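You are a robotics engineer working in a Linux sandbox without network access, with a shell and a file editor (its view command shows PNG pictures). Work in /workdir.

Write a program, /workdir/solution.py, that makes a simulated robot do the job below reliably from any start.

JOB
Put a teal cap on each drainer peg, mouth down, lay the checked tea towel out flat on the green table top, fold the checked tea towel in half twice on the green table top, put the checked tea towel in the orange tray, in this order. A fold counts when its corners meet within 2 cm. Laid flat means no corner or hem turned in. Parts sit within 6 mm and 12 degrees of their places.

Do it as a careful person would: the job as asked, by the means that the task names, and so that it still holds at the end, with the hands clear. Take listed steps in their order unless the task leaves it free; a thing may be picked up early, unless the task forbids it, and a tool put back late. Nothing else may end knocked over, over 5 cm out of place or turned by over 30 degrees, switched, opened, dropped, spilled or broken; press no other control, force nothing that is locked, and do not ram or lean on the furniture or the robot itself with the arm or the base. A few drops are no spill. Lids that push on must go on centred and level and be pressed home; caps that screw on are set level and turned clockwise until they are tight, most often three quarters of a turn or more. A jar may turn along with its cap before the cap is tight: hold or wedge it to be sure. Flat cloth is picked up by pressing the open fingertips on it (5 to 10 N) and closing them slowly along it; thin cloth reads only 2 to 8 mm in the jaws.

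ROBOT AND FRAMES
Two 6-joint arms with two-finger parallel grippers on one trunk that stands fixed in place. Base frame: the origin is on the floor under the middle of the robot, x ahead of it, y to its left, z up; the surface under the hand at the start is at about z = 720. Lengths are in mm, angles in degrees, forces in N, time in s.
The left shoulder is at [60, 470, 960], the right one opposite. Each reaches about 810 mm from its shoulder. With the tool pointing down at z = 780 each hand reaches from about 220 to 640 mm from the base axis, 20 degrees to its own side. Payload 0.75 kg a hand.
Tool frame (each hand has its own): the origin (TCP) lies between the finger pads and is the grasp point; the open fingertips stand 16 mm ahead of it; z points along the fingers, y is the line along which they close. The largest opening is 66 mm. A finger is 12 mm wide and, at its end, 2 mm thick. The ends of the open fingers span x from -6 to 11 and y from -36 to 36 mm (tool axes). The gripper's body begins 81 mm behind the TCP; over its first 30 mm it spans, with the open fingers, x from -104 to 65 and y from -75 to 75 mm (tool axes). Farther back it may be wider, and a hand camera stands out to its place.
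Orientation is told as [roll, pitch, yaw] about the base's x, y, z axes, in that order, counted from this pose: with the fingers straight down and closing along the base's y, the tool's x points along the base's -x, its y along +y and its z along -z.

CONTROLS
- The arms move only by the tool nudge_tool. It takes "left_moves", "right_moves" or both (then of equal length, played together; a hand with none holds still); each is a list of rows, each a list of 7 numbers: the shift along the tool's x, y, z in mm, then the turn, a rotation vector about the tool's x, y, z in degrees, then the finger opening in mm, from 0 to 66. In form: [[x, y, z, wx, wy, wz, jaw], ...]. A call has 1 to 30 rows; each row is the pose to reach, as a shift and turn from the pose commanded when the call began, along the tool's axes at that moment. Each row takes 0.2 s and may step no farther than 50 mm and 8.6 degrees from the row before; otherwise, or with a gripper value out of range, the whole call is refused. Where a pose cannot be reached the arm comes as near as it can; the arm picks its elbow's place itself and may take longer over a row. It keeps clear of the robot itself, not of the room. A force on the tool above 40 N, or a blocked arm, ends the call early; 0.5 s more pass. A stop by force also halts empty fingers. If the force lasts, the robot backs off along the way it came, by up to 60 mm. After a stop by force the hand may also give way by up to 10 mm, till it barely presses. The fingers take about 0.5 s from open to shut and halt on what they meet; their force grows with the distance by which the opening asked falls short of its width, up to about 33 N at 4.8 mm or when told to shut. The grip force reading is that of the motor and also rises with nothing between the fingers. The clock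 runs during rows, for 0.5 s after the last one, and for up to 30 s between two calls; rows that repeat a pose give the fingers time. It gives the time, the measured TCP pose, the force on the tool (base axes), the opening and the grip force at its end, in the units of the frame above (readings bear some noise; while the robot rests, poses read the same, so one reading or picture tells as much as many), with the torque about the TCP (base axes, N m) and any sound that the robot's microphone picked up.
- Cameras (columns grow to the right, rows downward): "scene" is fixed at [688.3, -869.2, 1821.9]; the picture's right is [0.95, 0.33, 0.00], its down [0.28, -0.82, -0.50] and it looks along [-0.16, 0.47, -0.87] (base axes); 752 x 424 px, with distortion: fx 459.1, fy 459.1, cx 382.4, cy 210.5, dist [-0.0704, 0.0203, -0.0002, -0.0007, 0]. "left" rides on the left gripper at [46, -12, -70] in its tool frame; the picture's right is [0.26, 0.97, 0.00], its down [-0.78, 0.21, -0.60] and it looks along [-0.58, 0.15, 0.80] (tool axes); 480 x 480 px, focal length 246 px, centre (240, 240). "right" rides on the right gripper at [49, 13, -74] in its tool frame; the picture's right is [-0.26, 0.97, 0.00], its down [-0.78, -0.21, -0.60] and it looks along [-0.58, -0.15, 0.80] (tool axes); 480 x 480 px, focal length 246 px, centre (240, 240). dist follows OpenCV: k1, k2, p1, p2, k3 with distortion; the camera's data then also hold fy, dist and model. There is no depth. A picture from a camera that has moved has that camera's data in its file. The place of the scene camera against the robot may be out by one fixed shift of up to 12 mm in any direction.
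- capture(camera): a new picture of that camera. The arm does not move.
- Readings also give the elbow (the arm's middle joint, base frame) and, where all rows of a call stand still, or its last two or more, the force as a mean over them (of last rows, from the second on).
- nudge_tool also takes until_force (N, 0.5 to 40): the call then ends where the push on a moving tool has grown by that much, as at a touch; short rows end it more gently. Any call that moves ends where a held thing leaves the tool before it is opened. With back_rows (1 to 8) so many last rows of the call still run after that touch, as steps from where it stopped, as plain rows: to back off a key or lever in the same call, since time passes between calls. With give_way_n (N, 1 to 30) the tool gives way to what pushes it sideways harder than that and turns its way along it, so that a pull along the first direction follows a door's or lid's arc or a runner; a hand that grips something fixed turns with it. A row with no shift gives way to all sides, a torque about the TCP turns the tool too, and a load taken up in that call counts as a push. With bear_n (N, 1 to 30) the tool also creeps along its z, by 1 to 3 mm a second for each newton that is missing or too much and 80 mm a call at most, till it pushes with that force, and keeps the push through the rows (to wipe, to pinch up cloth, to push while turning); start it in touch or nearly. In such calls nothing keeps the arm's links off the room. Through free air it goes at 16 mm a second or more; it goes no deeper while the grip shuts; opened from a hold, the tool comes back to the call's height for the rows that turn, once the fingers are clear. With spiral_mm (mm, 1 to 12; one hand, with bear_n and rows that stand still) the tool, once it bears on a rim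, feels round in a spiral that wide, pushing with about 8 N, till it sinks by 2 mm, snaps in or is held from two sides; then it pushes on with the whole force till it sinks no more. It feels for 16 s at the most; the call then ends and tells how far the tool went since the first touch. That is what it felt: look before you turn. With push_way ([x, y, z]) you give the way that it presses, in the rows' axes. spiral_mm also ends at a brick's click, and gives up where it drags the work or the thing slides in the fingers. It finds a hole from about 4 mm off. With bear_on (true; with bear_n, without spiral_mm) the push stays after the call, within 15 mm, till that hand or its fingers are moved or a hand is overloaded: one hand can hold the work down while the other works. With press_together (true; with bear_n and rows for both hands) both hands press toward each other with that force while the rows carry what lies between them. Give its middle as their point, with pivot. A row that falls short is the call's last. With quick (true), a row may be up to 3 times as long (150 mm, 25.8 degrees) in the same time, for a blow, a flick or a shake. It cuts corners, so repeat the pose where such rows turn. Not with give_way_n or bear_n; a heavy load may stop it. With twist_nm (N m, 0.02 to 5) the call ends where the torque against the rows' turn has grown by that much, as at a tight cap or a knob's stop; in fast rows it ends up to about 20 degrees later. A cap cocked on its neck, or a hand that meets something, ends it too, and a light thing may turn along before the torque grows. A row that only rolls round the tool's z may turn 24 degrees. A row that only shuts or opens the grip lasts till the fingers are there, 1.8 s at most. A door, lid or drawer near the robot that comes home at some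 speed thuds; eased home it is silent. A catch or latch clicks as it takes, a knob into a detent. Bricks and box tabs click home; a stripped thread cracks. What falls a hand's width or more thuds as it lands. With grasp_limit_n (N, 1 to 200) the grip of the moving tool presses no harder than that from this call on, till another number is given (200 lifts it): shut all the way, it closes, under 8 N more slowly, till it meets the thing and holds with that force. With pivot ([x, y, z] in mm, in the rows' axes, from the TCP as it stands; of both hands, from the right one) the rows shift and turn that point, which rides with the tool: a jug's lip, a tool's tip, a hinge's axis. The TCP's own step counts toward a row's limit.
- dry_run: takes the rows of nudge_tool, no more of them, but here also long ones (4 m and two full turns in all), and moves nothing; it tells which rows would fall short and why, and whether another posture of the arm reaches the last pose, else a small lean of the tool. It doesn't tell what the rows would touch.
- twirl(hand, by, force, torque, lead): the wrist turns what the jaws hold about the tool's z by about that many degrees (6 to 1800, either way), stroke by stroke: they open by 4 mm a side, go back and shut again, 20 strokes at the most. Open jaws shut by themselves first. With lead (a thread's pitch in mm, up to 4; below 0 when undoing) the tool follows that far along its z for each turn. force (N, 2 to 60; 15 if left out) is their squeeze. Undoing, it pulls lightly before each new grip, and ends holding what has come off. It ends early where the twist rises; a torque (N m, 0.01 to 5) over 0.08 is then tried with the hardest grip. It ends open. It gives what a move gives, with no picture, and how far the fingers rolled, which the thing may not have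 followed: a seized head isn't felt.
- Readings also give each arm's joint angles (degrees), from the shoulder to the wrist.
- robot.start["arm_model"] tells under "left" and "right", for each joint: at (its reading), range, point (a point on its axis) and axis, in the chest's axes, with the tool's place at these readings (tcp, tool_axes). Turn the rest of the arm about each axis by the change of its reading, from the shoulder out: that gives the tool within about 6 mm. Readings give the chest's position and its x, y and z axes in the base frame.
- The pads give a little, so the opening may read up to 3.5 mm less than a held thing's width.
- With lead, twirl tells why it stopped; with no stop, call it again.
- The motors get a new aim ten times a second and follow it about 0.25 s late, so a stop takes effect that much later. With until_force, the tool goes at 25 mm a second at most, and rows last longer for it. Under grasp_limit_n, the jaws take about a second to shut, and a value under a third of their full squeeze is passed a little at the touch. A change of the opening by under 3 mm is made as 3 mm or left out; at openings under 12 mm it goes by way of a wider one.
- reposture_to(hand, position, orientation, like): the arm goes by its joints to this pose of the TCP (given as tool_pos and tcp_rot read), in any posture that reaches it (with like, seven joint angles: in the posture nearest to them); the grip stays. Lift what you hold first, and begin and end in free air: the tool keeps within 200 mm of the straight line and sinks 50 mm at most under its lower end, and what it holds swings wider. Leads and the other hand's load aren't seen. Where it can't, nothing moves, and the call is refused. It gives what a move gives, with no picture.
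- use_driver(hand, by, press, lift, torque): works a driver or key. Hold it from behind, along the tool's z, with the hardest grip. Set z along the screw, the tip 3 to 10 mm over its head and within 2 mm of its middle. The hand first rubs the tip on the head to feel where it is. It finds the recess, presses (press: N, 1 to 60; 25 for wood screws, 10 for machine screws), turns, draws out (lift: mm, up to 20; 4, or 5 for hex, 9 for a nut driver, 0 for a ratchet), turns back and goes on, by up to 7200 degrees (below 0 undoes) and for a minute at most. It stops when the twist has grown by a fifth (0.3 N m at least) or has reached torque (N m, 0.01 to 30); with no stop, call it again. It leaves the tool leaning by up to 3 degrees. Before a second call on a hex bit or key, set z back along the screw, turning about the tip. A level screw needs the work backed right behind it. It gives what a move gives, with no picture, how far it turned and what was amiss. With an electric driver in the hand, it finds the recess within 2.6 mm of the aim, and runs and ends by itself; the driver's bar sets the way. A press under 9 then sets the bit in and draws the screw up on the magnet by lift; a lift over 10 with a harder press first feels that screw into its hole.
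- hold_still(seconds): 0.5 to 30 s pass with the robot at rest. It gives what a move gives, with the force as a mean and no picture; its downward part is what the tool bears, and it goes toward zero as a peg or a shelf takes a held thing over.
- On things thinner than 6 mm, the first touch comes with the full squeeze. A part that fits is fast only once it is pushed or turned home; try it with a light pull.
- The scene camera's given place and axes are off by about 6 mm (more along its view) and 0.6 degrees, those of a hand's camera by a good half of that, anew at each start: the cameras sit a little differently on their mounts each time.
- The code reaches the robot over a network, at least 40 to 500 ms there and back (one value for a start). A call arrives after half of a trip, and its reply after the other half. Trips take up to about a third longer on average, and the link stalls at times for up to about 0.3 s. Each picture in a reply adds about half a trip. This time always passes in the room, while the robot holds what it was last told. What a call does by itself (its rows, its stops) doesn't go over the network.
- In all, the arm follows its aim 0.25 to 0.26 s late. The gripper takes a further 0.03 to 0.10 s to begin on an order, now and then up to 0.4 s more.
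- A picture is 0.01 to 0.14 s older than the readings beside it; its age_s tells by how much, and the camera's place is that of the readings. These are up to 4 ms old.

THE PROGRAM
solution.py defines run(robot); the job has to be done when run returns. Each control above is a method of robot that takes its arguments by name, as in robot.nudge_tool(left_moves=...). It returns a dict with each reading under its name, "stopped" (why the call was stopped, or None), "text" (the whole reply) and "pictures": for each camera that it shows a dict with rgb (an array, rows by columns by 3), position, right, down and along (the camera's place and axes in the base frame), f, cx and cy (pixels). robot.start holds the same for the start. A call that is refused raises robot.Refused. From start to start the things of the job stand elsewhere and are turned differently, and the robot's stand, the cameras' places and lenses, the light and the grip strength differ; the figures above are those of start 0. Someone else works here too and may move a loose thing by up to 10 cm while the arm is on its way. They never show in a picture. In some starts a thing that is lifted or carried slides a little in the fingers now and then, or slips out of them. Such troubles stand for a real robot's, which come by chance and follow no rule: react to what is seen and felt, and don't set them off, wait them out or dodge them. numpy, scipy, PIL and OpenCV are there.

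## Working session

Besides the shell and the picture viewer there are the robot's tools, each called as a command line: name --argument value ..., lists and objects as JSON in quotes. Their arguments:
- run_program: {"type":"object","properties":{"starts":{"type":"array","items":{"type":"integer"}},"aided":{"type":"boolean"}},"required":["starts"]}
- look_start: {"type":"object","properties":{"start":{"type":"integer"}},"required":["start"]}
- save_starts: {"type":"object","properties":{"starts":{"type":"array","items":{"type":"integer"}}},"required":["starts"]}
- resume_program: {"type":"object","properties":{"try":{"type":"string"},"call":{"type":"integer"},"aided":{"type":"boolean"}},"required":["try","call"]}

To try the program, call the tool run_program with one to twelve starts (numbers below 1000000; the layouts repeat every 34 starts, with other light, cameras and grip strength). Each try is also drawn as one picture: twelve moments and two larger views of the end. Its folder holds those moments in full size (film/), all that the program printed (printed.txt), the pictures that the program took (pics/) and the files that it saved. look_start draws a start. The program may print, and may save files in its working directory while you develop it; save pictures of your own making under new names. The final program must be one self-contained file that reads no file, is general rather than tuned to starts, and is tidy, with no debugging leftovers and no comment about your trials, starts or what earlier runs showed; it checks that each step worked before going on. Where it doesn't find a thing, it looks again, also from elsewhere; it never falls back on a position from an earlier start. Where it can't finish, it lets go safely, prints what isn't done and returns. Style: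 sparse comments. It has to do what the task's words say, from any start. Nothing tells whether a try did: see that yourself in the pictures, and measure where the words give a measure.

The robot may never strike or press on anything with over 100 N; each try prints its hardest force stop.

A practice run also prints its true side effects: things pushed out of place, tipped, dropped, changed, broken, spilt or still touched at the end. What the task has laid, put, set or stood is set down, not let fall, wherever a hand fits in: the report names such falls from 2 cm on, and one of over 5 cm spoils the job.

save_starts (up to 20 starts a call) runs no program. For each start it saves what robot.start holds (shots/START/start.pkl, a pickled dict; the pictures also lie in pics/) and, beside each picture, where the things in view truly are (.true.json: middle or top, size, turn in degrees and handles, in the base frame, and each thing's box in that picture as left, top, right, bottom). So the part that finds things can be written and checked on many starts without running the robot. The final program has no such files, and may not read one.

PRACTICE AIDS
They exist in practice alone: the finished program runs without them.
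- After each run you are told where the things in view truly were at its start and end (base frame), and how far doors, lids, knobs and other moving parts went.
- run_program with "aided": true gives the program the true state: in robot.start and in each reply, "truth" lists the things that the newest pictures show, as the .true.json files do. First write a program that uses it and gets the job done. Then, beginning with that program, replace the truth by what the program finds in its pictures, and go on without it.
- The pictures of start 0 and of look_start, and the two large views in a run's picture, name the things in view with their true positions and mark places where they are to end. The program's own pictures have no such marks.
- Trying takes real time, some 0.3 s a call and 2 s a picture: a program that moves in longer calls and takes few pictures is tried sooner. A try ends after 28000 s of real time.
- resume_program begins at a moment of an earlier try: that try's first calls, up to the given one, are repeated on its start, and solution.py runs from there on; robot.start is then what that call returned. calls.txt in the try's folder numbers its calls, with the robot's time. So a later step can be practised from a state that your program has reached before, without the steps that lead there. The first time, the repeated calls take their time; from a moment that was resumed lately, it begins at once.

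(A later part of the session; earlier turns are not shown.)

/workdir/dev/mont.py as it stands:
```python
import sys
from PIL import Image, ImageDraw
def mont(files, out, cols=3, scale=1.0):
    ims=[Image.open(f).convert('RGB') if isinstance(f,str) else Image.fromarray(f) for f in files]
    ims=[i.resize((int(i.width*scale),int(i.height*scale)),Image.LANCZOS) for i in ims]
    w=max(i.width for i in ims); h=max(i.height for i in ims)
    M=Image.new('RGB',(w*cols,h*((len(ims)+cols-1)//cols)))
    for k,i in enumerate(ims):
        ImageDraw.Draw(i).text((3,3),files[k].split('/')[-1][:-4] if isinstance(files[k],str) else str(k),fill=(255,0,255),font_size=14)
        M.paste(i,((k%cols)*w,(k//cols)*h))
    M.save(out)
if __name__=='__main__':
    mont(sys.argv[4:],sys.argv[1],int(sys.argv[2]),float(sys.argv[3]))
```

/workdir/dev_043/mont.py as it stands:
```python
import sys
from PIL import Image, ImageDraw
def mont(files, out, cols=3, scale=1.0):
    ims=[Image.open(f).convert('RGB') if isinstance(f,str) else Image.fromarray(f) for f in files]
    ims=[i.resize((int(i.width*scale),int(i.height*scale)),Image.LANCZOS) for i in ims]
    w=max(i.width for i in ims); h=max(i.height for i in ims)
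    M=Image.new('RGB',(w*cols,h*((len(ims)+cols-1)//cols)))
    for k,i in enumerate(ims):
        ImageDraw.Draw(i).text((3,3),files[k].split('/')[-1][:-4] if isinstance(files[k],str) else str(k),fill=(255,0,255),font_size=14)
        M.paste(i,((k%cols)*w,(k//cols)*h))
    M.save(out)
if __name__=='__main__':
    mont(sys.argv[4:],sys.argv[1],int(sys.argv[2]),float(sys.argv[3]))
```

run_program --starts '[312,313,314,315,316,317,318,319,320,321,322,323]'

```text
start 312: the program ran to its end; ended at 485 s after 302 calls; force stops 0; side effects: none; picture: runs/080_start312/film.png
truly, at the start (base frame, mm): teal bottle cap middle [335.0, -518.0, 734.0], turned -90.0 degrees; teal bottle cap middle [325.0, -459.0, 734.0], turned -40.0 degrees; teal bottle cap middle [335.0, -400.0, 734.0], turned 10.0 degrees; teal bottle cap middle [325.0, -341.0, 734.0], turned 60.0 degrees; teal bottle cap middle [335.0, -282.0, 734.0], turned 110.0 degrees; checked tea towel middle [449.0, 215.0, 719.0], its own corners [[224.0, 144.0, 651.0], [604.0, -11.0, 722.0], [721.0, 284.0, 721.0], [285.0, 425.0, 694.0]], 100% lying open; green table top top [548.0, -200.0, 720.0], turned -90.0 degrees; orange tray top [613.0, -400.0, 724.0], turned 0.0 degrees; cap drainer middle [420.0, -400.0, 746.0], turned 0.0 degrees; draining board middle [378.0, -400.0, 724.0], turned 0.0 degrees; orange tray middle [613.0, -400.0, 735.0], turned 0.0 degrees; folded yellow t-shirt middle [471.0, -688.0, 751.0], turned -89.0 degrees; folded yellow t-shirt middle [469.0, -685.0, 730.0], turned -91.0 degrees
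truly, at the end (base frame, mm): teal bottle cap middle [421.0, -500.0, 759.0], turned -90.0 degrees; teal bottle cap middle [418.0, -300.0, 759.0], turned -59.0 degrees; teal bottle cap middle [420.0, -451.0, 759.0], turned 10.0 degrees; teal bottle cap middle [420.0, -400.0, 759.0], turned 60.0 degrees; teal bottle cap middle [419.0, -350.0, 759.0], turned 110.0 degrees; checked tea towel middle [614.0, -426.0, 728.0], its own corners [[543.0, -307.0, 727.0], [541.0, -319.0, 728.0], [536.0, -317.0, 729.0], [543.0, -317.0, 725.0]], 27% lying open; green table top top [548.0, -200.0, 720.0], turned -90.0 degrees; orange tray top [613.0, -401.0, 724.0], turned 0.0 degrees; draining board middle [378.0, -400.0, 724.0], turned 0.0 degrees; cap drainer middle [420.0, -400.0, 746.0], turned 0.0 degrees; orange tray middle [613.0, -401.0, 735.0], turned 0.0 degrees; folded yellow t-shirt middle [471.0, -688.0, 751.0], turned -89.0 degrees; folded yellow t-shirt middle [469.0, -685.0, 730.0], turned -91.0 degrees; door lever middle [189.0, 722.0, 1021.0], turned to -0.0 degrees (shut 0.0, open 40.0)
truly, parts that move: door lever turns from 0 (shut) to 40 (open) degrees: -0 at the start, -0 to -0 on the way, -0 at the end
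The job is done.

start 313: the program ran to its end; ended at 559 s after 347 calls; force stops 0; side effects: none; picture: runs/080_start313/film.png
truly, at the start (base frame, mm): teal bottle cap middle [285.0, -468.0, 734.0], turned -90.0 degrees; teal bottle cap middle [275.0, -409.0, 734.0], turned -40.0 degrees; teal bottle cap middle [285.0, -350.0, 734.0], turned 10.0 degrees; teal bottle cap middle [275.0, -291.0, 734.0], turned 60.0 degrees; teal bottle cap middle [285.0, -232.0, 734.0], turned 110.0 degrees; checked tea towel middle [381.0, 223.0, 718.0], its own corners [[182.0, 94.0, 650.0], [579.0, 36.0, 722.0], [630.0, 348.0, 721.0], [179.0, 406.0, 704.0]], 98% lying open; green table top top [498.0, -150.0, 720.0], turned -90.0 degrees; orange tray top [563.0, -350.0, 724.0], turned 0.0 degrees; cap drainer middle [370.0, -350.0, 746.0], turned 0.0 degrees; draining board middle [328.0, -350.0, 724.0], turned 0.0 degrees; folded yellow t-shirt middle [421.0, -638.0, 751.0], turned -89.0 degrees; folded yellow t-shirt middle [419.0, -635.0, 730.0], turned -91.0 degrees; orange tray middle [563.0, -350.0, 735.0], turned 0.0 degrees
truly, at the end (base frame, mm): teal bottle cap middle [370.0, -450.0, 759.0], turned -90.0 degrees; teal bottle cap middle [369.0, -401.0, 759.0], turned -46.0 degrees; teal bottle cap middle [371.0, -349.0, 759.0], turned 9.0 degrees; teal bottle cap middle [371.0, -300.0, 759.0], turned 60.0 degrees; teal bottle cap middle [369.0, -250.0, 759.0], turned 110.0 degrees; checked tea towel middle [563.0, -387.0, 729.0], its own corners [[487.0, -271.0, 726.0], [486.0, -284.0, 728.0], [480.0, -280.0, 730.0], [486.0, -286.0, 725.0]], 26% lying open; green table top top [498.0, -150.0, 720.0], turned -90.0 degrees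; orange tray top [563.0, -350.0, 724.0], turned 0.0 degrees; cap drainer middle [370.0, -350.0, 746.0], turned 0.0 degrees; draining board middle [328.0, -350.0, 724.0], turned 0.0 degrees; folded yellow t-shirt middle [421.0, -638.0, 751.0], turned -89.0 degrees; folded yellow t-shirt middle [419.0, -635.0, 730.0], turned -91.0 degrees; orange tray middle [563.0, -350.0, 735.0], turned 0.0 degrees
The job is done.

start 314: the program ran to its end; ended at 473 s after 299 calls; force stops 0; side effects: none; picture: runs/080_start314/film.png
truly, at the start (base frame, mm): teal bottle cap middle [285.0, -468.0, 734.0], turned -90.0 degrees; teal bottle cap middle [275.0, -409.0, 734.0], turned -40.0 degrees; teal bottle cap middle [285.0, -350.0, 734.0], turned 10.0 degrees; teal bottle cap middle [275.0, -291.0, 734.0], turned 60.0 degrees; teal bottle cap middle [285.0, -232.0, 734.0], turned 110.0 degrees; checked tea towel middle [459.0, 216.0, 721.0], its own corners [[205.0, 77.0, 721.0], [666.0, 37.0, 722.0], [705.0, 351.0, 721.0], [244.0, 391.0, 721.0]], 100% lying open; green table top top [498.0, -150.0, 720.0], turned -90.0 degrees; orange tray top [563.0, -350.0, 724.0], turned 0.0 degrees; cap drainer middle [370.0, -350.0, 746.0], turned 0.0 degrees; draining board middle [328.0, -350.0, 724.0], turned 0.0 degrees; orange tray middle [563.0, -350.0, 735.0], turned 0.0 degrees; folded yellow t-shirt middle [421.0, -638.0, 751.0], turned -89.0 degrees; folded yellow t-shirt middle [419.0, -635.0, 730.0], turned -91.0 degrees
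truly, at the end (base frame, mm): teal bottle cap middle [370.0, -449.0, 759.0], turned -91.0 degrees; teal bottle cap middle [373.0, -399.0, 759.0], turned -40.0 degrees; teal bottle cap middle [370.0, -348.0, 759.0], turned 12.0 degrees; teal bottle cap middle [369.0, -299.0, 759.0], turned 60.0 degrees; teal bottle cap middle [371.0, -248.0, 759.0], turned 123.0 degrees; checked tea towel middle [554.0, -345.0, 728.0], its own corners [[468.0, -234.0, 726.0], [469.0, -246.0, 728.0], [462.0, -249.0, 729.0], [468.0, -248.0, 725.0]], 27% lying open; green table top top [498.0, -150.0, 720.0], turned -90.0 degrees; orange tray top [563.0, -350.0, 724.0], turned 0.0 degrees; cap drainer middle [370.0, -350.0, 746.0], turned 0.0 degrees; draining board middle [328.0, -350.0, 724.0], turned 0.0 degrees; folded yellow t-shirt middle [421.0, -638.0, 751.0], turned -89.0 degrees; folded yellow t-shirt middle [419.0, -635.0, 730.0], turned -91.0 degrees; orange tray middle [563.0, -350.0, 735.0], turned 0.0 degrees
The job is done.

start 315: the program ran to its end; ended at 547 s after 316 calls; force stops 0; side effects: none; picture: runs/080_start315/film.png
truly, at the start (base frame, mm): teal bottle cap middle [285.0, -468.0, 734.0], turned -90.0 degrees; teal bottle cap middle [275.0, -409.0, 734.0], turned -40.0 degrees; teal bottle cap middle [285.0, -350.0, 734.0], turned 10.0 degrees; teal bottle cap middle [275.0, -291.0, 734.0], turned 60.0 degrees; teal bottle cap middle [285.0, -232.0, 734.0], turned 110.0 degrees; checked tea towel middle [445.0, 199.0, 721.0], its own corners [[191.0, 60.0, 721.0], [652.0, 20.0, 722.0], [691.0, 334.0, 721.0], [230.0, 374.0, 721.0]], 100% lying open; green table top top [498.0, -150.0, 720.0], turned -90.0 degrees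; orange tray top [563.0, -350.0, 724.0], turned 0.0 degrees; cap drainer middle [370.0, -350.0, 746.0], turned 0.0 degrees; draining board middle [328.0, -350.0, 724.0], turned 0.0 degrees; orange tray middle [563.0, -350.0, 735.0], turned 0.0 degrees; folded yellow t-shirt middle [421.0, -638.0, 751.0], turned -89.0 degrees; folded yellow t-shirt middle [419.0, -635.0, 730.0], turned -91.0 degrees
truly, at the end (base frame, mm): teal bottle cap middle [368.0, -450.0, 759.0], turned -91.0 degrees; teal bottle cap middle [372.0, -399.0, 759.0], turned -41.0 degrees; teal bottle cap middle [369.0, -351.0, 759.0], turned 10.0 degrees; teal bottle cap middle [369.0, -299.0, 759.0], turned 60.0 degrees; teal bottle cap middle [370.0, -251.0, 759.0], turned 110.0 degrees; checked tea towel middle [563.0, -382.0, 729.0], its own corners [[493.0, -263.0, 725.0], [490.0, -273.0, 728.0], [482.0, -271.0, 729.0], [490.0, -279.0, 725.0]], 26% lying open; orange tray top [563.0, -350.0, 724.0], turned 0.0 degrees; cap drainer middle [370.0, -350.0, 746.0], turned 0.0 degrees; draining board middle [328.0, -350.0, 724.0], turned 0.0 degrees; folded yellow t-shirt middle [421.0, -638.0, 751.0], turned -89.0 degrees; folded yellow t-shirt middle [419.0, -635.0, 730.0], turned -91.0 degrees; orange tray middle [563.0, -350.0, 735.0], turned 0.0 degrees
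The job is done.

start 316: the program ran to its end; ended at 494 s after 321 calls; force stops 0; side effects: none; picture: runs/080_start316/film.png
truly, at the start (base frame, mm): teal bottle cap middle [335.0, -518.0, 734.0], turned -90.0 degrees; teal bottle cap middle [325.0, -459.0, 734.0], turned -40.0 degrees; teal bottle cap middle [335.0, -400.0, 734.0], turned 10.0 degrees; teal bottle cap middle [325.0, -341.0, 734.0], turned 60.0 degrees; teal bottle cap middle [335.0, -282.0, 734.0], turned 110.0 degrees; checked tea towel middle [441.0, 204.0, 719.0], its own corners [[227.0, 19.0, 700.0], [678.0, 69.0, 722.0], [656.0, 384.0, 721.0], [233.0, 333.0, 673.0]], 100% lying open; green table top top [548.0, -200.0, 720.0], turned -90.0 degrees; orange tray top [613.0, -400.0, 724.0], turned 0.0 degrees; cap drainer middle [420.0, -400.0, 746.0], turned 0.0 degrees; draining board middle [378.0, -400.0, 724.0], turned 0.0 degrees; folded yellow t-shirt middle [471.0, -688.0, 751.0], turned -89.0 degrees; folded yellow t-shirt middle [469.0, -685.0, 730.0], turned -91.0 degrees; orange tray middle [613.0, -400.0, 735.0], turned 0.0 degrees
truly, at the end (base frame, mm): teal bottle cap middle [422.0, -500.0, 759.0], turned -91.0 degrees; teal bottle cap middle [419.0, -450.0, 759.0], turned -40.0 degrees; teal bottle cap middle [419.0, -400.0, 759.0], turned 11.0 degrees; teal bottle cap middle [419.0, -351.0, 759.0], turned 72.0 degrees; teal bottle cap middle [420.0, -300.0, 759.0], turned 109.0 degrees; checked tea towel middle [616.0, -424.0, 728.0], its own corners [[541.0, -306.0, 725.0], [545.0, -314.0, 727.0], [539.0, -316.0, 729.0], [541.0, -320.0, 725.0]], 26% lying open; green table top top [548.0, -200.0, 720.0], turned -90.0 degrees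; orange tray top [613.0, -400.0, 724.0], turned 0.0 degrees; draining board middle [378.0, -400.0, 724.0], turned 0.0 degrees; cap drainer middle [420.0, -400.0, 746.0], turned 0.0 degrees; orange tray middle [613.0, -400.0, 735.0], turned 0.0 degrees; folded yellow t-shirt middle [471.0, -688.0, 751.0], turned -89.0 degrees; folded yellow t-shirt middle [469.0, -685.0, 730.0], turned -91.0 degrees
The job is done.

start 317: the program ran to its end; ended at 619 s after 376 calls; force stops 0; side effects: none; picture: runs/080_start317/film.png
truly, at the start (base frame, mm): teal bottle cap middle [335.0, -518.0, 734.0], turned -90.0 degrees; teal bottle cap middle [325.0, -459.0, 734.0], turned -40.0 degrees; teal bottle cap middle [335.0, -400.0, 734.0], turned 10.0 degrees; teal bottle cap middle [325.0, -341.0, 734.0], turned 60.0 degrees; teal bottle cap middle [335.0, -282.0, 734.0], turned 110.0 degrees; checked tea towel middle [497.0, 168.0, 721.0], its own corners [[245.0, 26.0, 721.0], [706.0, -8.0, 722.0], [741.0, 306.0, 721.0], [280.0, 340.0, 721.0]], 100% lying open; green table top top [548.0, -200.0, 720.0], turned -90.0 degrees; orange tray top [613.0, -400.0, 724.0], turned 0.0 degrees; cap drainer middle [420.0, -400.0, 746.0], turned 0.0 degrees; draining board middle [378.0, -400.0, 724.0], turned 0.0 degrees; folded yellow t-shirt middle [471.0, -688.0, 751.0], turned -89.0 degrees; folded yellow t-shirt middle [469.0, -685.0, 730.0], turned -91.0 degrees; orange tray middle [613.0, -400.0, 735.0], turned 0.0 degrees
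truly, at the end (base frame, mm): teal bottle cap middle [420.0, -500.0, 759.0], turned -91.0 degrees; teal bottle cap middle [420.0, -451.0, 759.0], turned -45.0 degrees; teal bottle cap middle [419.0, -399.0, 759.0], turned 11.0 degrees; teal bottle cap middle [420.0, -350.0, 759.0], turned 60.0 degrees; teal bottle cap middle [417.0, -299.0, 759.0], turned 108.0 degrees; checked tea towel middle [601.0, -414.0, 728.0], its own corners [[525.0, -295.0, 725.0], [526.0, -302.0, 728.0], [505.0, -326.0, 728.0], [526.0, -312.0, 725.0]], 28% lying open; green table top top [548.0, -200.0, 720.0], turned -90.0 degrees; orange tray top [613.0, -400.0, 724.0], turned 0.0 degrees; draining board middle [378.0, -400.0, 724.0], turned 0.0 degrees; cap drainer middle [420.0, -400.0, 746.0], turned 0.0 degrees; orange tray middle [613.0, -400.0, 735.0], turned 0.0 degrees; folded yellow t-shirt middle [471.0, -688.0, 751.0], turned -89.0 degrees; folded yellow t-shirt middle [469.0, -685.0, 730.0], turned -91.0 degrees
The job is done.

start 318: the program ran to its end; ended at 517 s after 311 calls; force stops 0; side effects: none; picture: runs/080_start318/film.png
truly, at the start (base frame, mm): teal bottle cap middle [335.0, -518.0, 734.0], turned -90.0 degrees; teal bottle cap middle [325.0, -459.0, 734.0], turned -40.0 degrees; teal bottle cap middle [335.0, -400.0, 734.0], turned 10.0 degrees; teal bottle cap middle [325.0, -341.0, 734.0], turned 60.0 degrees; teal bottle cap middle [335.0, -282.0, 734.0], turned 110.0 degrees; checked tea towel middle [426.0, 154.0, 718.0], its own corners [[233.0, 44.0, 637.0], [609.0, -48.0, 722.0], [684.0, 260.0, 721.0], [233.0, 351.0, 712.0]], 97% lying open; green table top top [548.0, -200.0, 720.0], turned -90.0 degrees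; orange tray top [613.0, -400.0, 724.0], turned 0.0 degrees; draining board middle [378.0, -400.0, 724.0], turned 0.0 degrees; cap drainer middle [420.0, -400.0, 746.0], turned 0.0 degrees; folded yellow t-shirt middle [471.0, -688.0, 751.0], turned -89.0 degrees; folded yellow t-shirt middle [469.0, -685.0, 730.0], turned -91.0 degrees
truly, at the end (base frame, mm): teal bottle cap middle [418.0, -501.0, 759.0], turned -90.0 degrees; teal bottle cap middle [419.0, -449.0, 759.0], turned -41.0 degrees; teal bottle cap middle [420.0, -399.0, 759.0], turned 11.0 degrees; teal bottle cap middle [418.0, -350.0, 759.0], turned 60.0 degrees; teal bottle cap middle [418.0, -299.0, 759.0], turned 108.0 degrees; checked tea towel middle [617.0, -424.0, 728.0], its own corners [[538.0, -307.0, 725.0], [542.0, -319.0, 728.0], [534.0, -320.0, 729.0], [538.0, -322.0, 725.0]], 26% lying open; green table top top [548.0, -200.0, 720.0], turned -90.0 degrees; orange tray top [613.0, -401.0, 724.0], turned 0.0 degrees; draining board middle [378.0, -400.0, 724.0], turned 0.0 degrees; cap drainer middle [420.0, -400.0, 746.0], turned 0.0 degrees; orange tray middle [613.0, -401.0, 735.0], turned 0.0 degrees; folded yellow t-shirt middle [471.0, -688.0, 751.0], turned -89.0 degrees; folded yellow t-shirt middle [469.0, -685.0, 730.0], turned -91.0 degrees
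The job is done.

start 319: the program ran to its end; ended at 565 s after 301 calls; force stops 0; side effects: none; picture: runs/080_start319/film.png
truly, at the start (base frame, mm): teal bottle cap middle [285.0, -518.0, 734.0], turned -90.0 degrees; teal bottle cap middle [275.0, -459.0, 734.0], turned -40.0 degrees; teal bottle cap middle [285.0, -400.0, 734.0], turned 10.0 degrees; teal bottle cap middle [275.0, -341.0, 734.0], turned 60.0 degrees; teal bottle cap middle [285.0, -282.0, 734.0], turned 110.0 degrees; checked tea towel middle [387.0, 165.0, 719.0], its own corners [[179.0, -12.0, 688.0], [619.0, 21.0, 722.0], [608.0, 337.0, 721.0], [185.0, 303.0, 674.0]], 99% lying open; green table top top [498.0, -200.0, 720.0], turned -90.0 degrees; orange tray top [563.0, -400.0, 724.0], turned 0.0 degrees; cap drainer middle [370.0, -400.0, 746.0], turned 0.0 degrees; draining board middle [328.0, -400.0, 724.0], turned 0.0 degrees; folded yellow t-shirt middle [421.0, -688.0, 751.0], turned -89.0 degrees; folded yellow t-shirt middle [419.0, -685.0, 730.0], turned -91.0 degrees; orange tray middle [563.0, -400.0, 735.0], turned 0.0 degrees
truly, at the end (base frame, mm): teal bottle cap middle [370.0, -500.0, 759.0], turned -90.0 degrees; teal bottle cap middle [368.0, -450.0, 759.0], turned -41.0 degrees; teal bottle cap middle [371.0, -401.0, 759.0], turned 11.0 degrees; teal bottle cap middle [371.0, -349.0, 759.0], turned 59.0 degrees; teal bottle cap middle [370.0, -299.0, 759.0], turned 110.0 degrees; checked tea towel middle [562.0, -409.0, 728.0], its own corners [[479.0, -297.0, 726.0], [479.0, -307.0, 728.0], [475.0, -306.0, 730.0], [481.0, -309.0, 725.0]], 27% lying open; green table top top [498.0, -200.0, 720.0], turned -90.0 degrees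; orange tray top [563.0, -400.0, 724.0], turned 0.0 degrees; cap drainer middle [370.0, -400.0, 746.0], turned 0.0 degrees; draining board middle [328.0, -400.0, 724.0], turned 0.0 degrees; orange tray middle [563.0, -400.0, 735.0], turned 0.0 degrees; folded yellow t-shirt middle [421.0, -688.0, 751.0], turned -89.0 degrees; folded yellow t-shirt middle [419.0, -685.0, 730.0], turned -91.0 degrees; door lever middle [139.0, 722.0, 1021.0], turned to -0.0 degrees (shut 0.0, open 40.0)
truly, parts that move: door lever turns from 0 (shut) to 40 (open) degrees: -0 at the start, -0 to -0 on the way, -0 at the end
The job is done.

start 320: the program ran to its end; ended at 434 s after 300 calls; force stops 0; side effects: none; picture: runs/080_start320/film.png
truly, at the start (base frame, mm): teal bottle cap middle [335.0, -518.0, 734.0], turned -90.0 degrees; teal bottle cap middle [325.0, -459.0, 734.0], turned -40.0 degrees; teal bottle cap middle [335.0, -400.0, 734.0], turned 10.0 degrees; teal bottle cap middle [325.0, -341.0, 734.0], turned 60.0 degrees; teal bottle cap middle [335.0, -282.0, 734.0], turned 110.0 degrees; checked tea towel middle [478.0, 176.0, 721.0], its own corners [[266.0, -20.0, 721.0], [723.0, 53.0, 722.0], [684.0, 367.0, 721.0], [228.0, 293.0, 715.0]], 100% lying open; green table top top [548.0, -200.0, 720.0], turned -90.0 degrees; orange tray top [613.0, -400.0, 724.0], turned 0.0 degrees; cap drainer middle [420.0, -400.0, 746.0], turned 0.0 degrees; draining board middle [378.0, -400.0, 724.0], turned 0.0 degrees; folded yellow t-shirt middle [471.0, -688.0, 751.0], turned -89.0 degrees; orange tray middle [613.0, -400.0, 735.0], turned 0.0 degrees; folded yellow t-shirt middle [469.0, -685.0, 730.0], turned -91.0 degrees
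truly, at the end (base frame, mm): teal bottle cap middle [419.0, -499.0, 759.0], turned -90.0 degrees; teal bottle cap middle [419.0, -450.0, 759.0], turned -40.0 degrees; teal bottle cap middle [421.0, -400.0, 759.0], turned 11.0 degrees; teal bottle cap middle [420.0, -351.0, 759.0], turned 60.0 degrees; teal bottle cap middle [421.0, -300.0, 759.0], turned 108.0 degrees; checked tea towel middle [614.0, -420.0, 728.0], its own corners [[536.0, -307.0, 727.0], [535.0, -316.0, 728.0], [529.0, -317.0, 729.0], [537.0, -315.0, 725.0]], 26% lying open; green table top top [548.0, -200.0, 720.0], turned -90.0 degrees; orange tray top [613.0, -400.0, 724.0], turned 0.0 degrees; draining board middle [378.0, -400.0, 724.0], turned 0.0 degrees; cap drainer middle [420.0, -400.0, 746.0], turned 0.0 degrees; orange tray middle [613.0, -400.0, 735.0], turned 0.0 degrees; folded yellow t-shirt middle [471.0, -688.0, 751.0], turned -89.0 degrees; door lever middle [189.0, 722.0, 1021.0], turned to -0.0 degrees (shut 0.0, open 40.0); folded yellow t-shirt middle [469.0, -685.0, 730.0], turned -91.0 degrees
truly, parts that move: door lever turns from 0 (shut) to 40 (open) degrees: -0 at the start, -0 to -0 on the way, -0 at the end
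The job is done.

start 321: the program ran to its end; ended at 801 s after 463 calls; force stops 1, the hardest at 43 N; side effects: none; picture: runs/080_start321/film.png
truly, at the start (base frame, mm): teal bottle cap middle [285.0, -468.0, 734.0], turned -90.0 degrees; teal bottle cap middle [275.0, -409.0, 734.0], turned -40.0 degrees; teal bottle cap middle [285.0, -350.0, 734.0], turned 10.0 degrees; teal bottle cap middle [275.0, -291.0, 734.0], turned 60.0 degrees; teal bottle cap middle [285.0, -232.0, 734.0], turned 110.0 degrees; checked tea towel middle [468.0, 193.0, 721.0], its own corners [[240.0, 15.0, 721.0], [701.0, 50.0, 722.0], [689.0, 366.0, 721.0], [228.0, 331.0, 721.0]], 100% lying open; green table top top [498.0, -150.0, 720.0], turned -90.0 degrees; orange tray top [563.0, -350.0, 724.0], turned 0.0 degrees; cap drainer middle [370.0, -350.0, 746.0], turned 0.0 degrees; draining board middle [328.0, -350.0, 724.0], turned 0.0 degrees; orange tray middle [563.0, -350.0, 735.0], turned 0.0 degrees
truly, at the end (base frame, mm): teal bottle cap middle [368.0, -449.0, 759.0], turned -90.0 degrees; teal bottle cap middle [371.0, -400.0, 759.0], turned -41.0 degrees; teal bottle cap middle [371.0, -350.0, 759.0], turned 11.0 degrees; teal bottle cap middle [368.0, -300.0, 759.0], turned 60.0 degrees; teal bottle cap middle [370.0, -250.0, 759.0], turned 109.0 degrees; checked tea towel middle [514.0, 21.0, 722.0], its own corners [[763.0, 8.0, 721.0], [350.0, 139.0, 723.0], [318.0, 168.0, 721.0], [753.0, 13.0, 721.0]], 53% lying open; green table top top [498.0, -150.0, 720.0], turned -90.0 degrees; orange tray top [563.0, -350.0, 724.0], turned 0.0 degrees; cap drainer middle [370.0, -350.0, 746.0], turned 0.0 degrees; draining board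 middle [328.0, -350.0, 724.0], turned 0.0 degrees; folded yellow t-shirt middle [421.0, -638.0, 751.0], turned -89.0 degrees; folded yellow t-shirt middle [419.0, -635.0, 730.0], turned -91.0 degrees; orange tray middle [563.0, -350.0, 735.0], turned 0.0 degrees
Not done: fold it in half again; put it in the tray; see that the caps are still on; bring the hands clear (the end of the folded towel cannot be taken).

start 322: the program ran to its end; ended at 514 s after 307 calls; force stops 0; side effects: none; picture: runs/080_start322/film.png
truly, at the start (base frame, mm): teal bottle cap middle [335.0, -518.0, 734.0], turned -90.0 degrees; teal bottle cap middle [325.0, -459.0, 734.0], turned -40.0 degrees; teal bottle cap middle [335.0, -400.0, 734.0], turned 10.0 degrees; teal bottle cap middle [325.0, -341.0, 734.0], turned 60.0 degrees; teal bottle cap middle [335.0, -282.0, 734.0], turned 110.0 degrees; checked tea towel middle [445.0, 167.0, 719.0], its own corners [[227.0, 90.0, 647.0], [604.0, -55.0, 722.0], [715.0, 241.0, 721.0], [275.0, 386.0, 721.0]], 100% lying open; green table top top [548.0, -200.0, 720.0], turned -90.0 degrees; orange tray top [613.0, -400.0, 724.0], turned 0.0 degrees; cap drainer middle [420.0, -400.0, 746.0], turned 0.0 degrees; draining board middle [378.0, -400.0, 724.0], turned 0.0 degrees; orange tray middle [613.0, -400.0, 735.0], turned 0.0 degrees; folded yellow t-shirt middle [471.0, -688.0, 751.0], turned -89.0 degrees; folded yellow t-shirt middle [469.0, -685.0, 730.0], turned -91.0 degrees
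truly, at the end (base frame, mm): teal bottle cap middle [417.0, -501.0, 759.0], turned -90.0 degrees; teal bottle cap middle [419.0, -450.0, 759.0], turned -51.0 degrees; teal bottle cap middle [421.0, -402.0, 759.0], turned 11.0 degrees; teal bottle cap middle [417.0, -349.0, 759.0], turned 60.0 degrees; teal bottle cap middle [418.0, -300.0, 759.0], turned 110.0 degrees; checked tea towel middle [605.0, -421.0, 728.0], its own corners [[530.0, -306.0, 726.0], [526.0, -316.0, 728.0], [518.0, -316.0, 729.0], [530.0, -320.0, 725.0]], 26% lying open; green table top top [548.0, -200.0, 720.0], turned -90.0 degrees; orange tray top [614.0, -402.0, 724.0], turned 0.0 degrees; draining board middle [378.0, -400.0, 724.0], turned 0.0 degrees; cap drainer middle [420.0, -400.0, 746.0], turned 0.0 degrees; orange tray middle [614.0, -402.0, 735.0], turned 0.0 degrees; folded yellow t-shirt middle [471.0, -688.0, 751.0], turned -89.0 degrees; folded yellow t-shirt middle [469.0, -685.0, 730.0], turned -91.0 degrees
The job is done.

start 323: the program ran to its end; ended at 509 s after 336 calls; force stops 0; side effects: none; picture: runs/080_start323/film.png
truly, at the start (base frame, mm): teal bottle cap middle [335.0, -518.0, 734.0], turned -90.0 degrees; teal bottle cap middle [325.0, -459.0, 734.0], turned -40.0 degrees; teal bottle cap middle [335.0, -400.0, 734.0], turned 10.0 degrees; teal bottle cap middle [325.0, -341.0, 734.0], turned 60.0 degrees; teal bottle cap middle [335.0, -282.0, 734.0], turned 110.0 degrees; checked tea towel middle [503.0, 141.0, 721.0], its own corners [[272.0, -33.0, 721.0], [734.0, -6.0, 722.0], [727.0, 311.0, 721.0], [265.0, 283.0, 721.0]], 100% lying open; orange tray top [613.0, -400.0, 724.0], turned 0.0 degrees; cap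 drainer middle [420.0, -400.0, 746.0], turned 0.0 degrees; draining board middle [378.0, -400.0, 724.0], turned 0.0 degrees; folded yellow t-shirt middle [471.0, -688.0, 751.0], turned -89.0 degrees; folded yellow t-shirt middle [469.0, -685.0, 730.0], turned -91.0 degrees; orange tray middle [613.0, -400.0, 735.0], turned 0.0 degrees
truly, at the end (base frame, mm): teal bottle cap middle [420.0, -500.0, 759.0], turned -90.0 degrees; teal bottle cap middle [421.0, -451.0, 759.0], turned -40.0 degrees; teal bottle cap middle [420.0, -401.0, 759.0], turned 11.0 degrees; teal bottle cap middle [421.0, -349.0, 759.0], turned 60.0 degrees; teal bottle cap middle [419.0, -298.0, 759.0], turned 101.0 degrees; checked tea towel middle [616.0, -407.0, 728.0], its own corners [[550.0, -286.0, 726.0], [549.0, -295.0, 728.0], [546.0, -294.0, 730.0], [549.0, -296.0, 725.0]], 26% lying open; orange tray top [613.0, -400.0, 724.0], turned 0.0 degrees; draining board middle [378.0, -400.0, 724.0], turned 0.0 degrees; cap drainer middle [420.0, -400.0, 746.0], turned 0.0 degrees; orange tray middle [613.0, -400.0, 735.0], turned 0.0 degrees; folded yellow t-shirt middle [471.0, -688.0, 751.0], turned -89.0 degrees; door lever middle [189.0, 722.0, 1021.0], turned to -0.0 degrees (shut 0.0, open 40.0); folded yellow t-shirt middle [469.0, -685.0, 730.0], turned -91.0 degrees
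truly, parts that move: door lever turns from 0 (shut) to 40 (open) degrees: -0 at the start, -0 to -0 on the way, -0 at the end
The job is done.
```

```bash
cd /workdir; ls runs/080_start321 runs/080_start321/pics | head -30; sed -n '1,3p' runs/080_start321/calls.txt | cut -c1-250; awk 'NR>160' runs/080_start321/calls.txt | cut -c1-150 | head -150
```

```text
runs/080_start321:
calls.txt
film
film.png
pics
printed.txt
solution.py

runs/080_start321/pics:
000_left.json
000_left.png
000_right.json
000_right.png
000_scene.json
000_scene.png
002_scene.json
002_scene.png
003_right.json
003_right.png
004_left.json
004_left.png
006_left.json
006_left.png
007_right.json
007_right.png
010_left.json
010_left.png
011_right.json
011_right.png
013_left.json
1 2.3 s nudge_tool
2 2.5 s capture
3 2.9 s capture
161 233.2 s nudge_tool
162 233.5 s capture
163 233.9 s capture
164 234.3 s capture
165 237.2 s nudge_tool
166 238.3 s nudge_tool
167 239.5 s nudge_tool
168 240.6 s nudge_tool
169 241.8 s nudge_tool
170 244.2 s nudge_tool
171 252.9 s nudge_tool
172 256.6 s nudge_tool
173 259.1 s nudge_tool
174 264.8 s nudge_tool
175 267.4 s nudge_tool
176 269.3 s nudge_tool
177 273.5 s nudge_tool
178 273.8 s capture
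179 274.2 s capture
180 274.7 s capture
181 277.9 s nudge_tool
182 278.1 s capture
183 278.6 s capture
184 279.0 s capture
185 282.1 s nudge_tool
186 282.3 s capture
187 282.7 s capture
188 283.2 s capture
189 286.7 s nudge_tool
190 287.0 s capture
191 287.3 s capture
192 287.7 s capture
193 290.1 s nudge_tool
194 292.5 s nudge_tool
195 299.4 s nudge_tool
196 300.3 s nudge_tool
197 302.3 s nudge_tool
198 305.3 s nudge_tool
199 305.5 s capture
200 306.1 s capture
201 306.5 s capture
202 310.7 s nudge_tool
203 311.0 s capture
204 311.9 s capture
205 314.6 s nudge_tool
206 316.6 s nudge_tool
207 317.7 s nudge_tool
208 320.1 s nudge_tool
209 322.6 s nudge_tool
210 324.4 s nudge_tool
211 326.5 s nudge_tool
212 327.7 s nudge_tool
213 329.2 s nudge_tool
214 332.0 s nudge_tool
215 334.2 s nudge_tool
216 334.4 s capture
217 334.9 s capture
218 335.4 s capture
219 339.3 s nudge_tool
220 339.5 s capture
221 340.4 s capture
222 343.2 s nudge_tool
223 345.2 s nudge_tool
224 346.4 s nudge_tool
225 347.5 s nudge_tool
226 348.6 s nudge_tool
227 351.0 s nudge_tool
228 353.6 s nudge_tool
229 355.3 s nudge_tool
230 357.5 s nudge_tool
231 358.6 s nudge_tool
232 360.3 s nudge_tool
233 362.9 s nudge_tool
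234 365.1 s nudge_tool
235 365.3 s capture
236 365.8 s capture
237 366.3 s capture
238 371.1 s nudge_tool
239 371.3 s capture
240 372.2 s capture
241 375.1 s nudge_tool
242 377.1 s nudge_tool
243 378.2 s nudge_tool
244 379.4 s nudge_tool
245 380.5 s nudge_tool
246 382.9 s nudge_tool
247 385.4 s nudge_tool
248 387.2 s nudge_tool
249 389.3 s nudge_tool
250 390.5 s nudge_tool
251 392.2 s nudge_tool
252 395.0 s nudge_tool
253 397.4 s nudge_tool
254 397.6 s capture
255 398.2 s capture
256 398.7 s capture
257 403.4 s nudge_tool
258 403.6 s capture
259 404.6 s capture
260 407.3 s nudge_tool
261 409.3 s nudge_tool
262 410.4 s nudge_tool
263 412.8 s nudge_tool
264 415.4 s nudge_tool
265 417.1 s nudge_tool
266 419.2 s nudge_tool
267 420.4 s nudge_tool
268 422.5 s nudge_tool
269 424.7 s nudge_tool
270 427.2 s nudge_tool
271 428.4 s nudge_tool
272 429.6 s nudge_tool
273 431.9 s nudge_tool
274 433.4 s nudge_tool
275 435.4 s nudge_tool
276 437.4 s nudge_tool
277 439.4 s nudge_tool
278 441.4 s nudge_tool
279 444.0 s nudge_tool
280 446.6 s nudge_tool
281 448.7 s nudge_tool
282 449.8 s nudge_tool
283 451.6 s nudge_tool
284 451.9 s capture
285 453.7 s nudge_tool
286 455.2 s nudge_tool
287 458.1 s nudge_tool
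288 460.1 s nudge_tool
289 461.2 s nudge_tool
290 462.9 s nudge_tool
291 465.7 s nudge_tool
292 468.7 s nudge_tool
293 469.0 s capture
294 469.5 s capture
295 470.0 s capture
296 474.9 s nudge_tool
297 475.1 s capture
298 476.1 s capture
299 478.9 s nudge_tool
300 480.9 s nudge_tool
301 482.1 s nudge_tool
302 483.2 s nudge_tool
303 485.6 s nudge_tool
304 488.1 s nudge_tool
305 489.9 s nudge_tool
306 492.0 s nudge_tool
307 493.1 s nudge_tool
308 495.1 s nudge_tool
309 497.1 s nudge_tool
310 499.6 s nudge_tool
```

View /workdir/runs/080_start321/film.png

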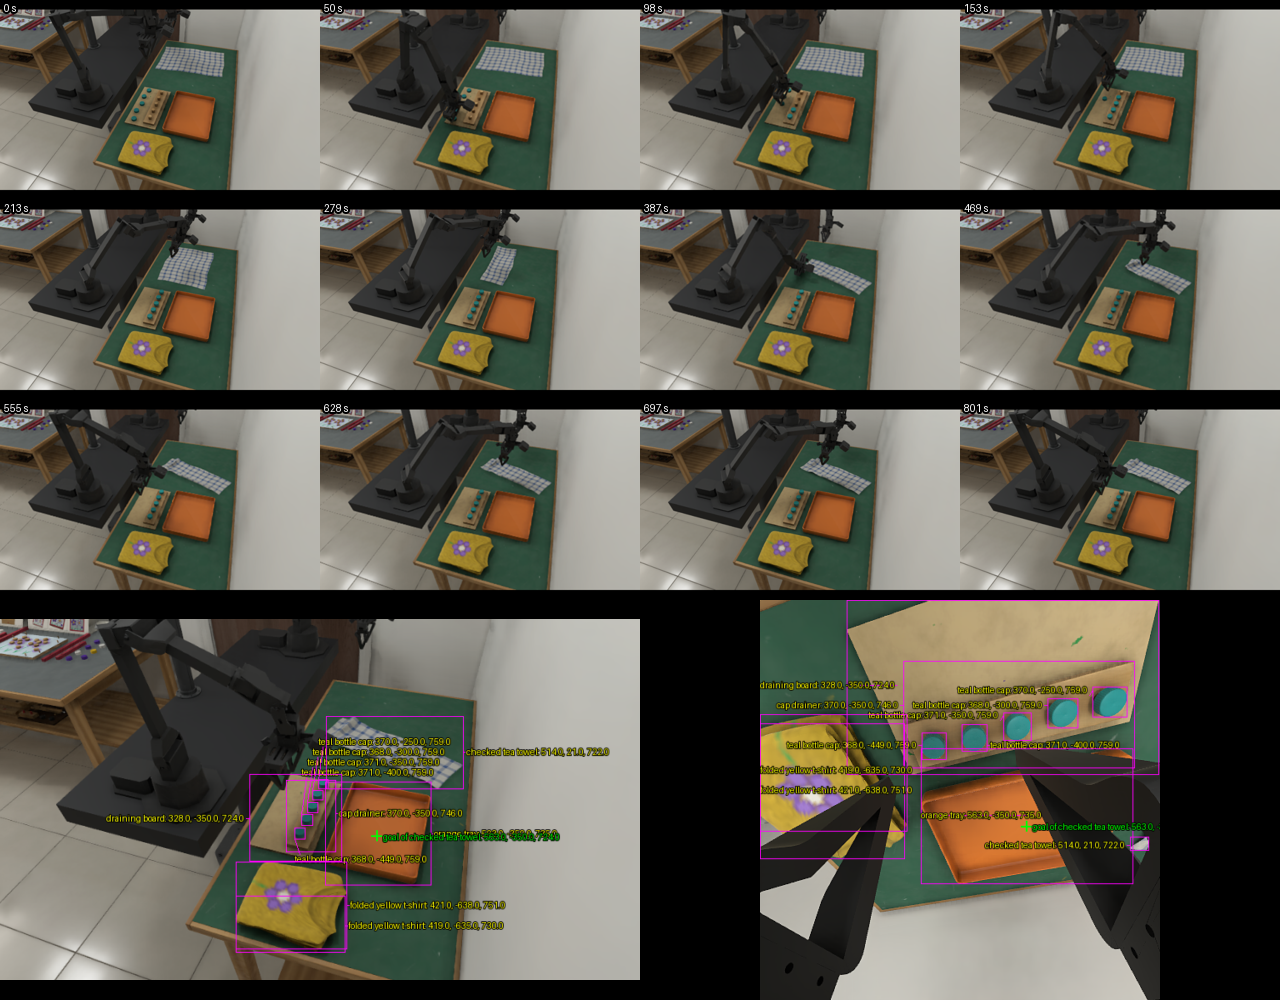

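```bash
cd /workdir; export OMP_NUM_THREADS=1; P=runs/080_start321/pics; ls $P | grep png | awk -F_ '$1>=199' | tr '\n' ' ' | head -c 1500; python3 dev/mont.py v/m.png 4 0.75 $P/204_right.png $P/221_right.png $P/240_right.png $P/259_right.png $P/284_left.png $P/293_left.png $P/297_left.png $P/298_right.png; echo; P=runs/080_start317/pics; ls $P | grep png | awk -F_ '$1>=180' | tr '\n' ' '
```

```text
207_left.png 208_right.png 209_scene.png 211_left.png 212_right.png 213_scene.png 215_left.png 216_right.png 217_scene.png 219_left.png 220_right.png 221_scene.png 229_left.png 230_right.png 231_scene.png 233_left.png 234_right.png 247_left.png 248_right.png 249_scene.png 251_left.png 252_right.png 267_left.png 268_right.png 269_scene.png 271_left.png 272_right.png 287_left.png 288_right.png 289_scene.png 291_left.png 292_right.png 319_left.png 329_left.png 330_right.png 331_scene.png 333_left.png 334_right.png 375_left.png 376_right.png 377_scene.png 379_left.png 380_right.png 381_scene.png 383_left.png 384_right.png 409_left.png 410_right.png 411_scene.png 413_left.png 414_right.png 415_scene.png 417_left.png 418_right.png 431_left.png 432_right.png 433_scene.png 435_left.png 436_right.png 450_left.png 451_right.png 452_scene.png 454_left.png 455_right.png 467_left.png 468_right.png 469_scene.png 471_left.png 472_right.png 485_left.png 486_right.png 487_scene.png 489_left.png 490_right.png 
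180_scene.png 182_left.png 183_right.png 184_scene.png 196_left.png 197_right.png 198_scene.png 200_left.png 201_right.png 202_scene.png 204_left.png 205_right.png 206_scene.png 208_left.png 209_right.png 210_scene.png 218_left.png 219_right.png 220_scene.png 222_left.png 223_right.png 224_scene.png 226_left.png 227_right.png 228_scene.png 230_left.png 231_right.png 260_left.png 272_left.png 273_right.png 274_scene.png 276_left.png 277_right.png 278_scene.png 280_left.png 281_right.png 282_scene.png 284_left.png 285_right.png 298_left.png 299_right.png 300_scene.png 302_left.png 303_right.png 304_scene.png 306_left.png 307_right.png 308_scene.png 310_left.png 311_right.png 339_left.png 342_left.png 343_right.png 345_left.png 347_left.png 364_left.png 365_right.png 366_scene.png 368_right.png 369_scene.png 371_left.png 372_right.png 373_scene.png 375_left.png 376_right.png 377_scene.png 384_left.png 385_right.png 386_scene.png 389_right.png 399_scene.png 406_right.png 407_scene.png 410_right.png 412_right.png Traceback (most recent call last):
  File "/workdir/dev/mont.py", line 13, in <module>
    mont(sys.argv[4:],sys.argv[1],int(sys.argv[2]),float(sys.argv[3]))
    ~~~~^^^^^^^^^^^^^^^^^^^^^^^^^^^^^^^^^^^^^^^^^^^^^^^^^^^^^^^^^^^^^^
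  File "/workdir/dev/mont.py", line 4, in mont
    ims=[Image.open(f).convert('RGB') if isinstance(f,str) else Image.fromarray(f) for f in files]
         ~~~~~~~~~~^^^
    fp = builtins.open(filename, "rb")
FileNotFoundError: [Errno 2] No such file or directory: 'runs/080_start321/pics/204_right.png'
```

View /workdir/v/m.png

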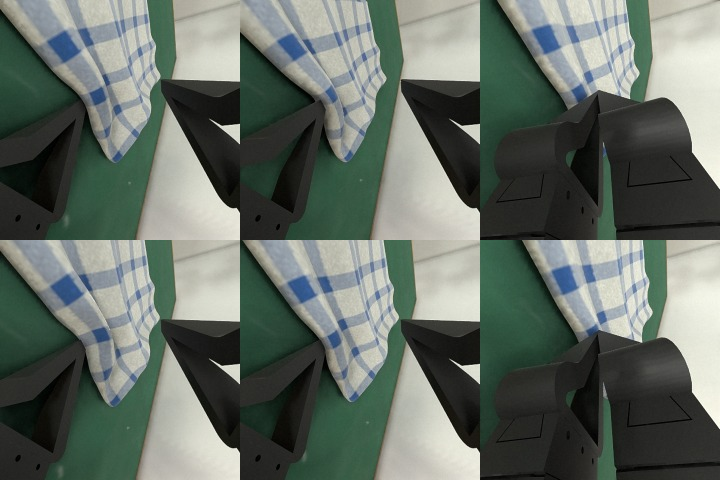

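```bash
cd /workdir; export OMP_NUM_THREADS=1; P=runs/080_start321/pics; Q=runs/080_start317/pics; python3 dev/mont.py v/m.png 4 0.75 $P/234_right.png $P/252_right.png $P/272_right.png $P/292_right.png $P/319_left.png $P/329_left.png $P/333_left.png $P/334_right.png $Q/230_left.png $Q/260_left.png $Q/272_left.png $Q/310_left.png $Q/339_left.png $Q/347_left.png $Q/364_left.png $Q/406_right.png
```

```text
(no output)
```

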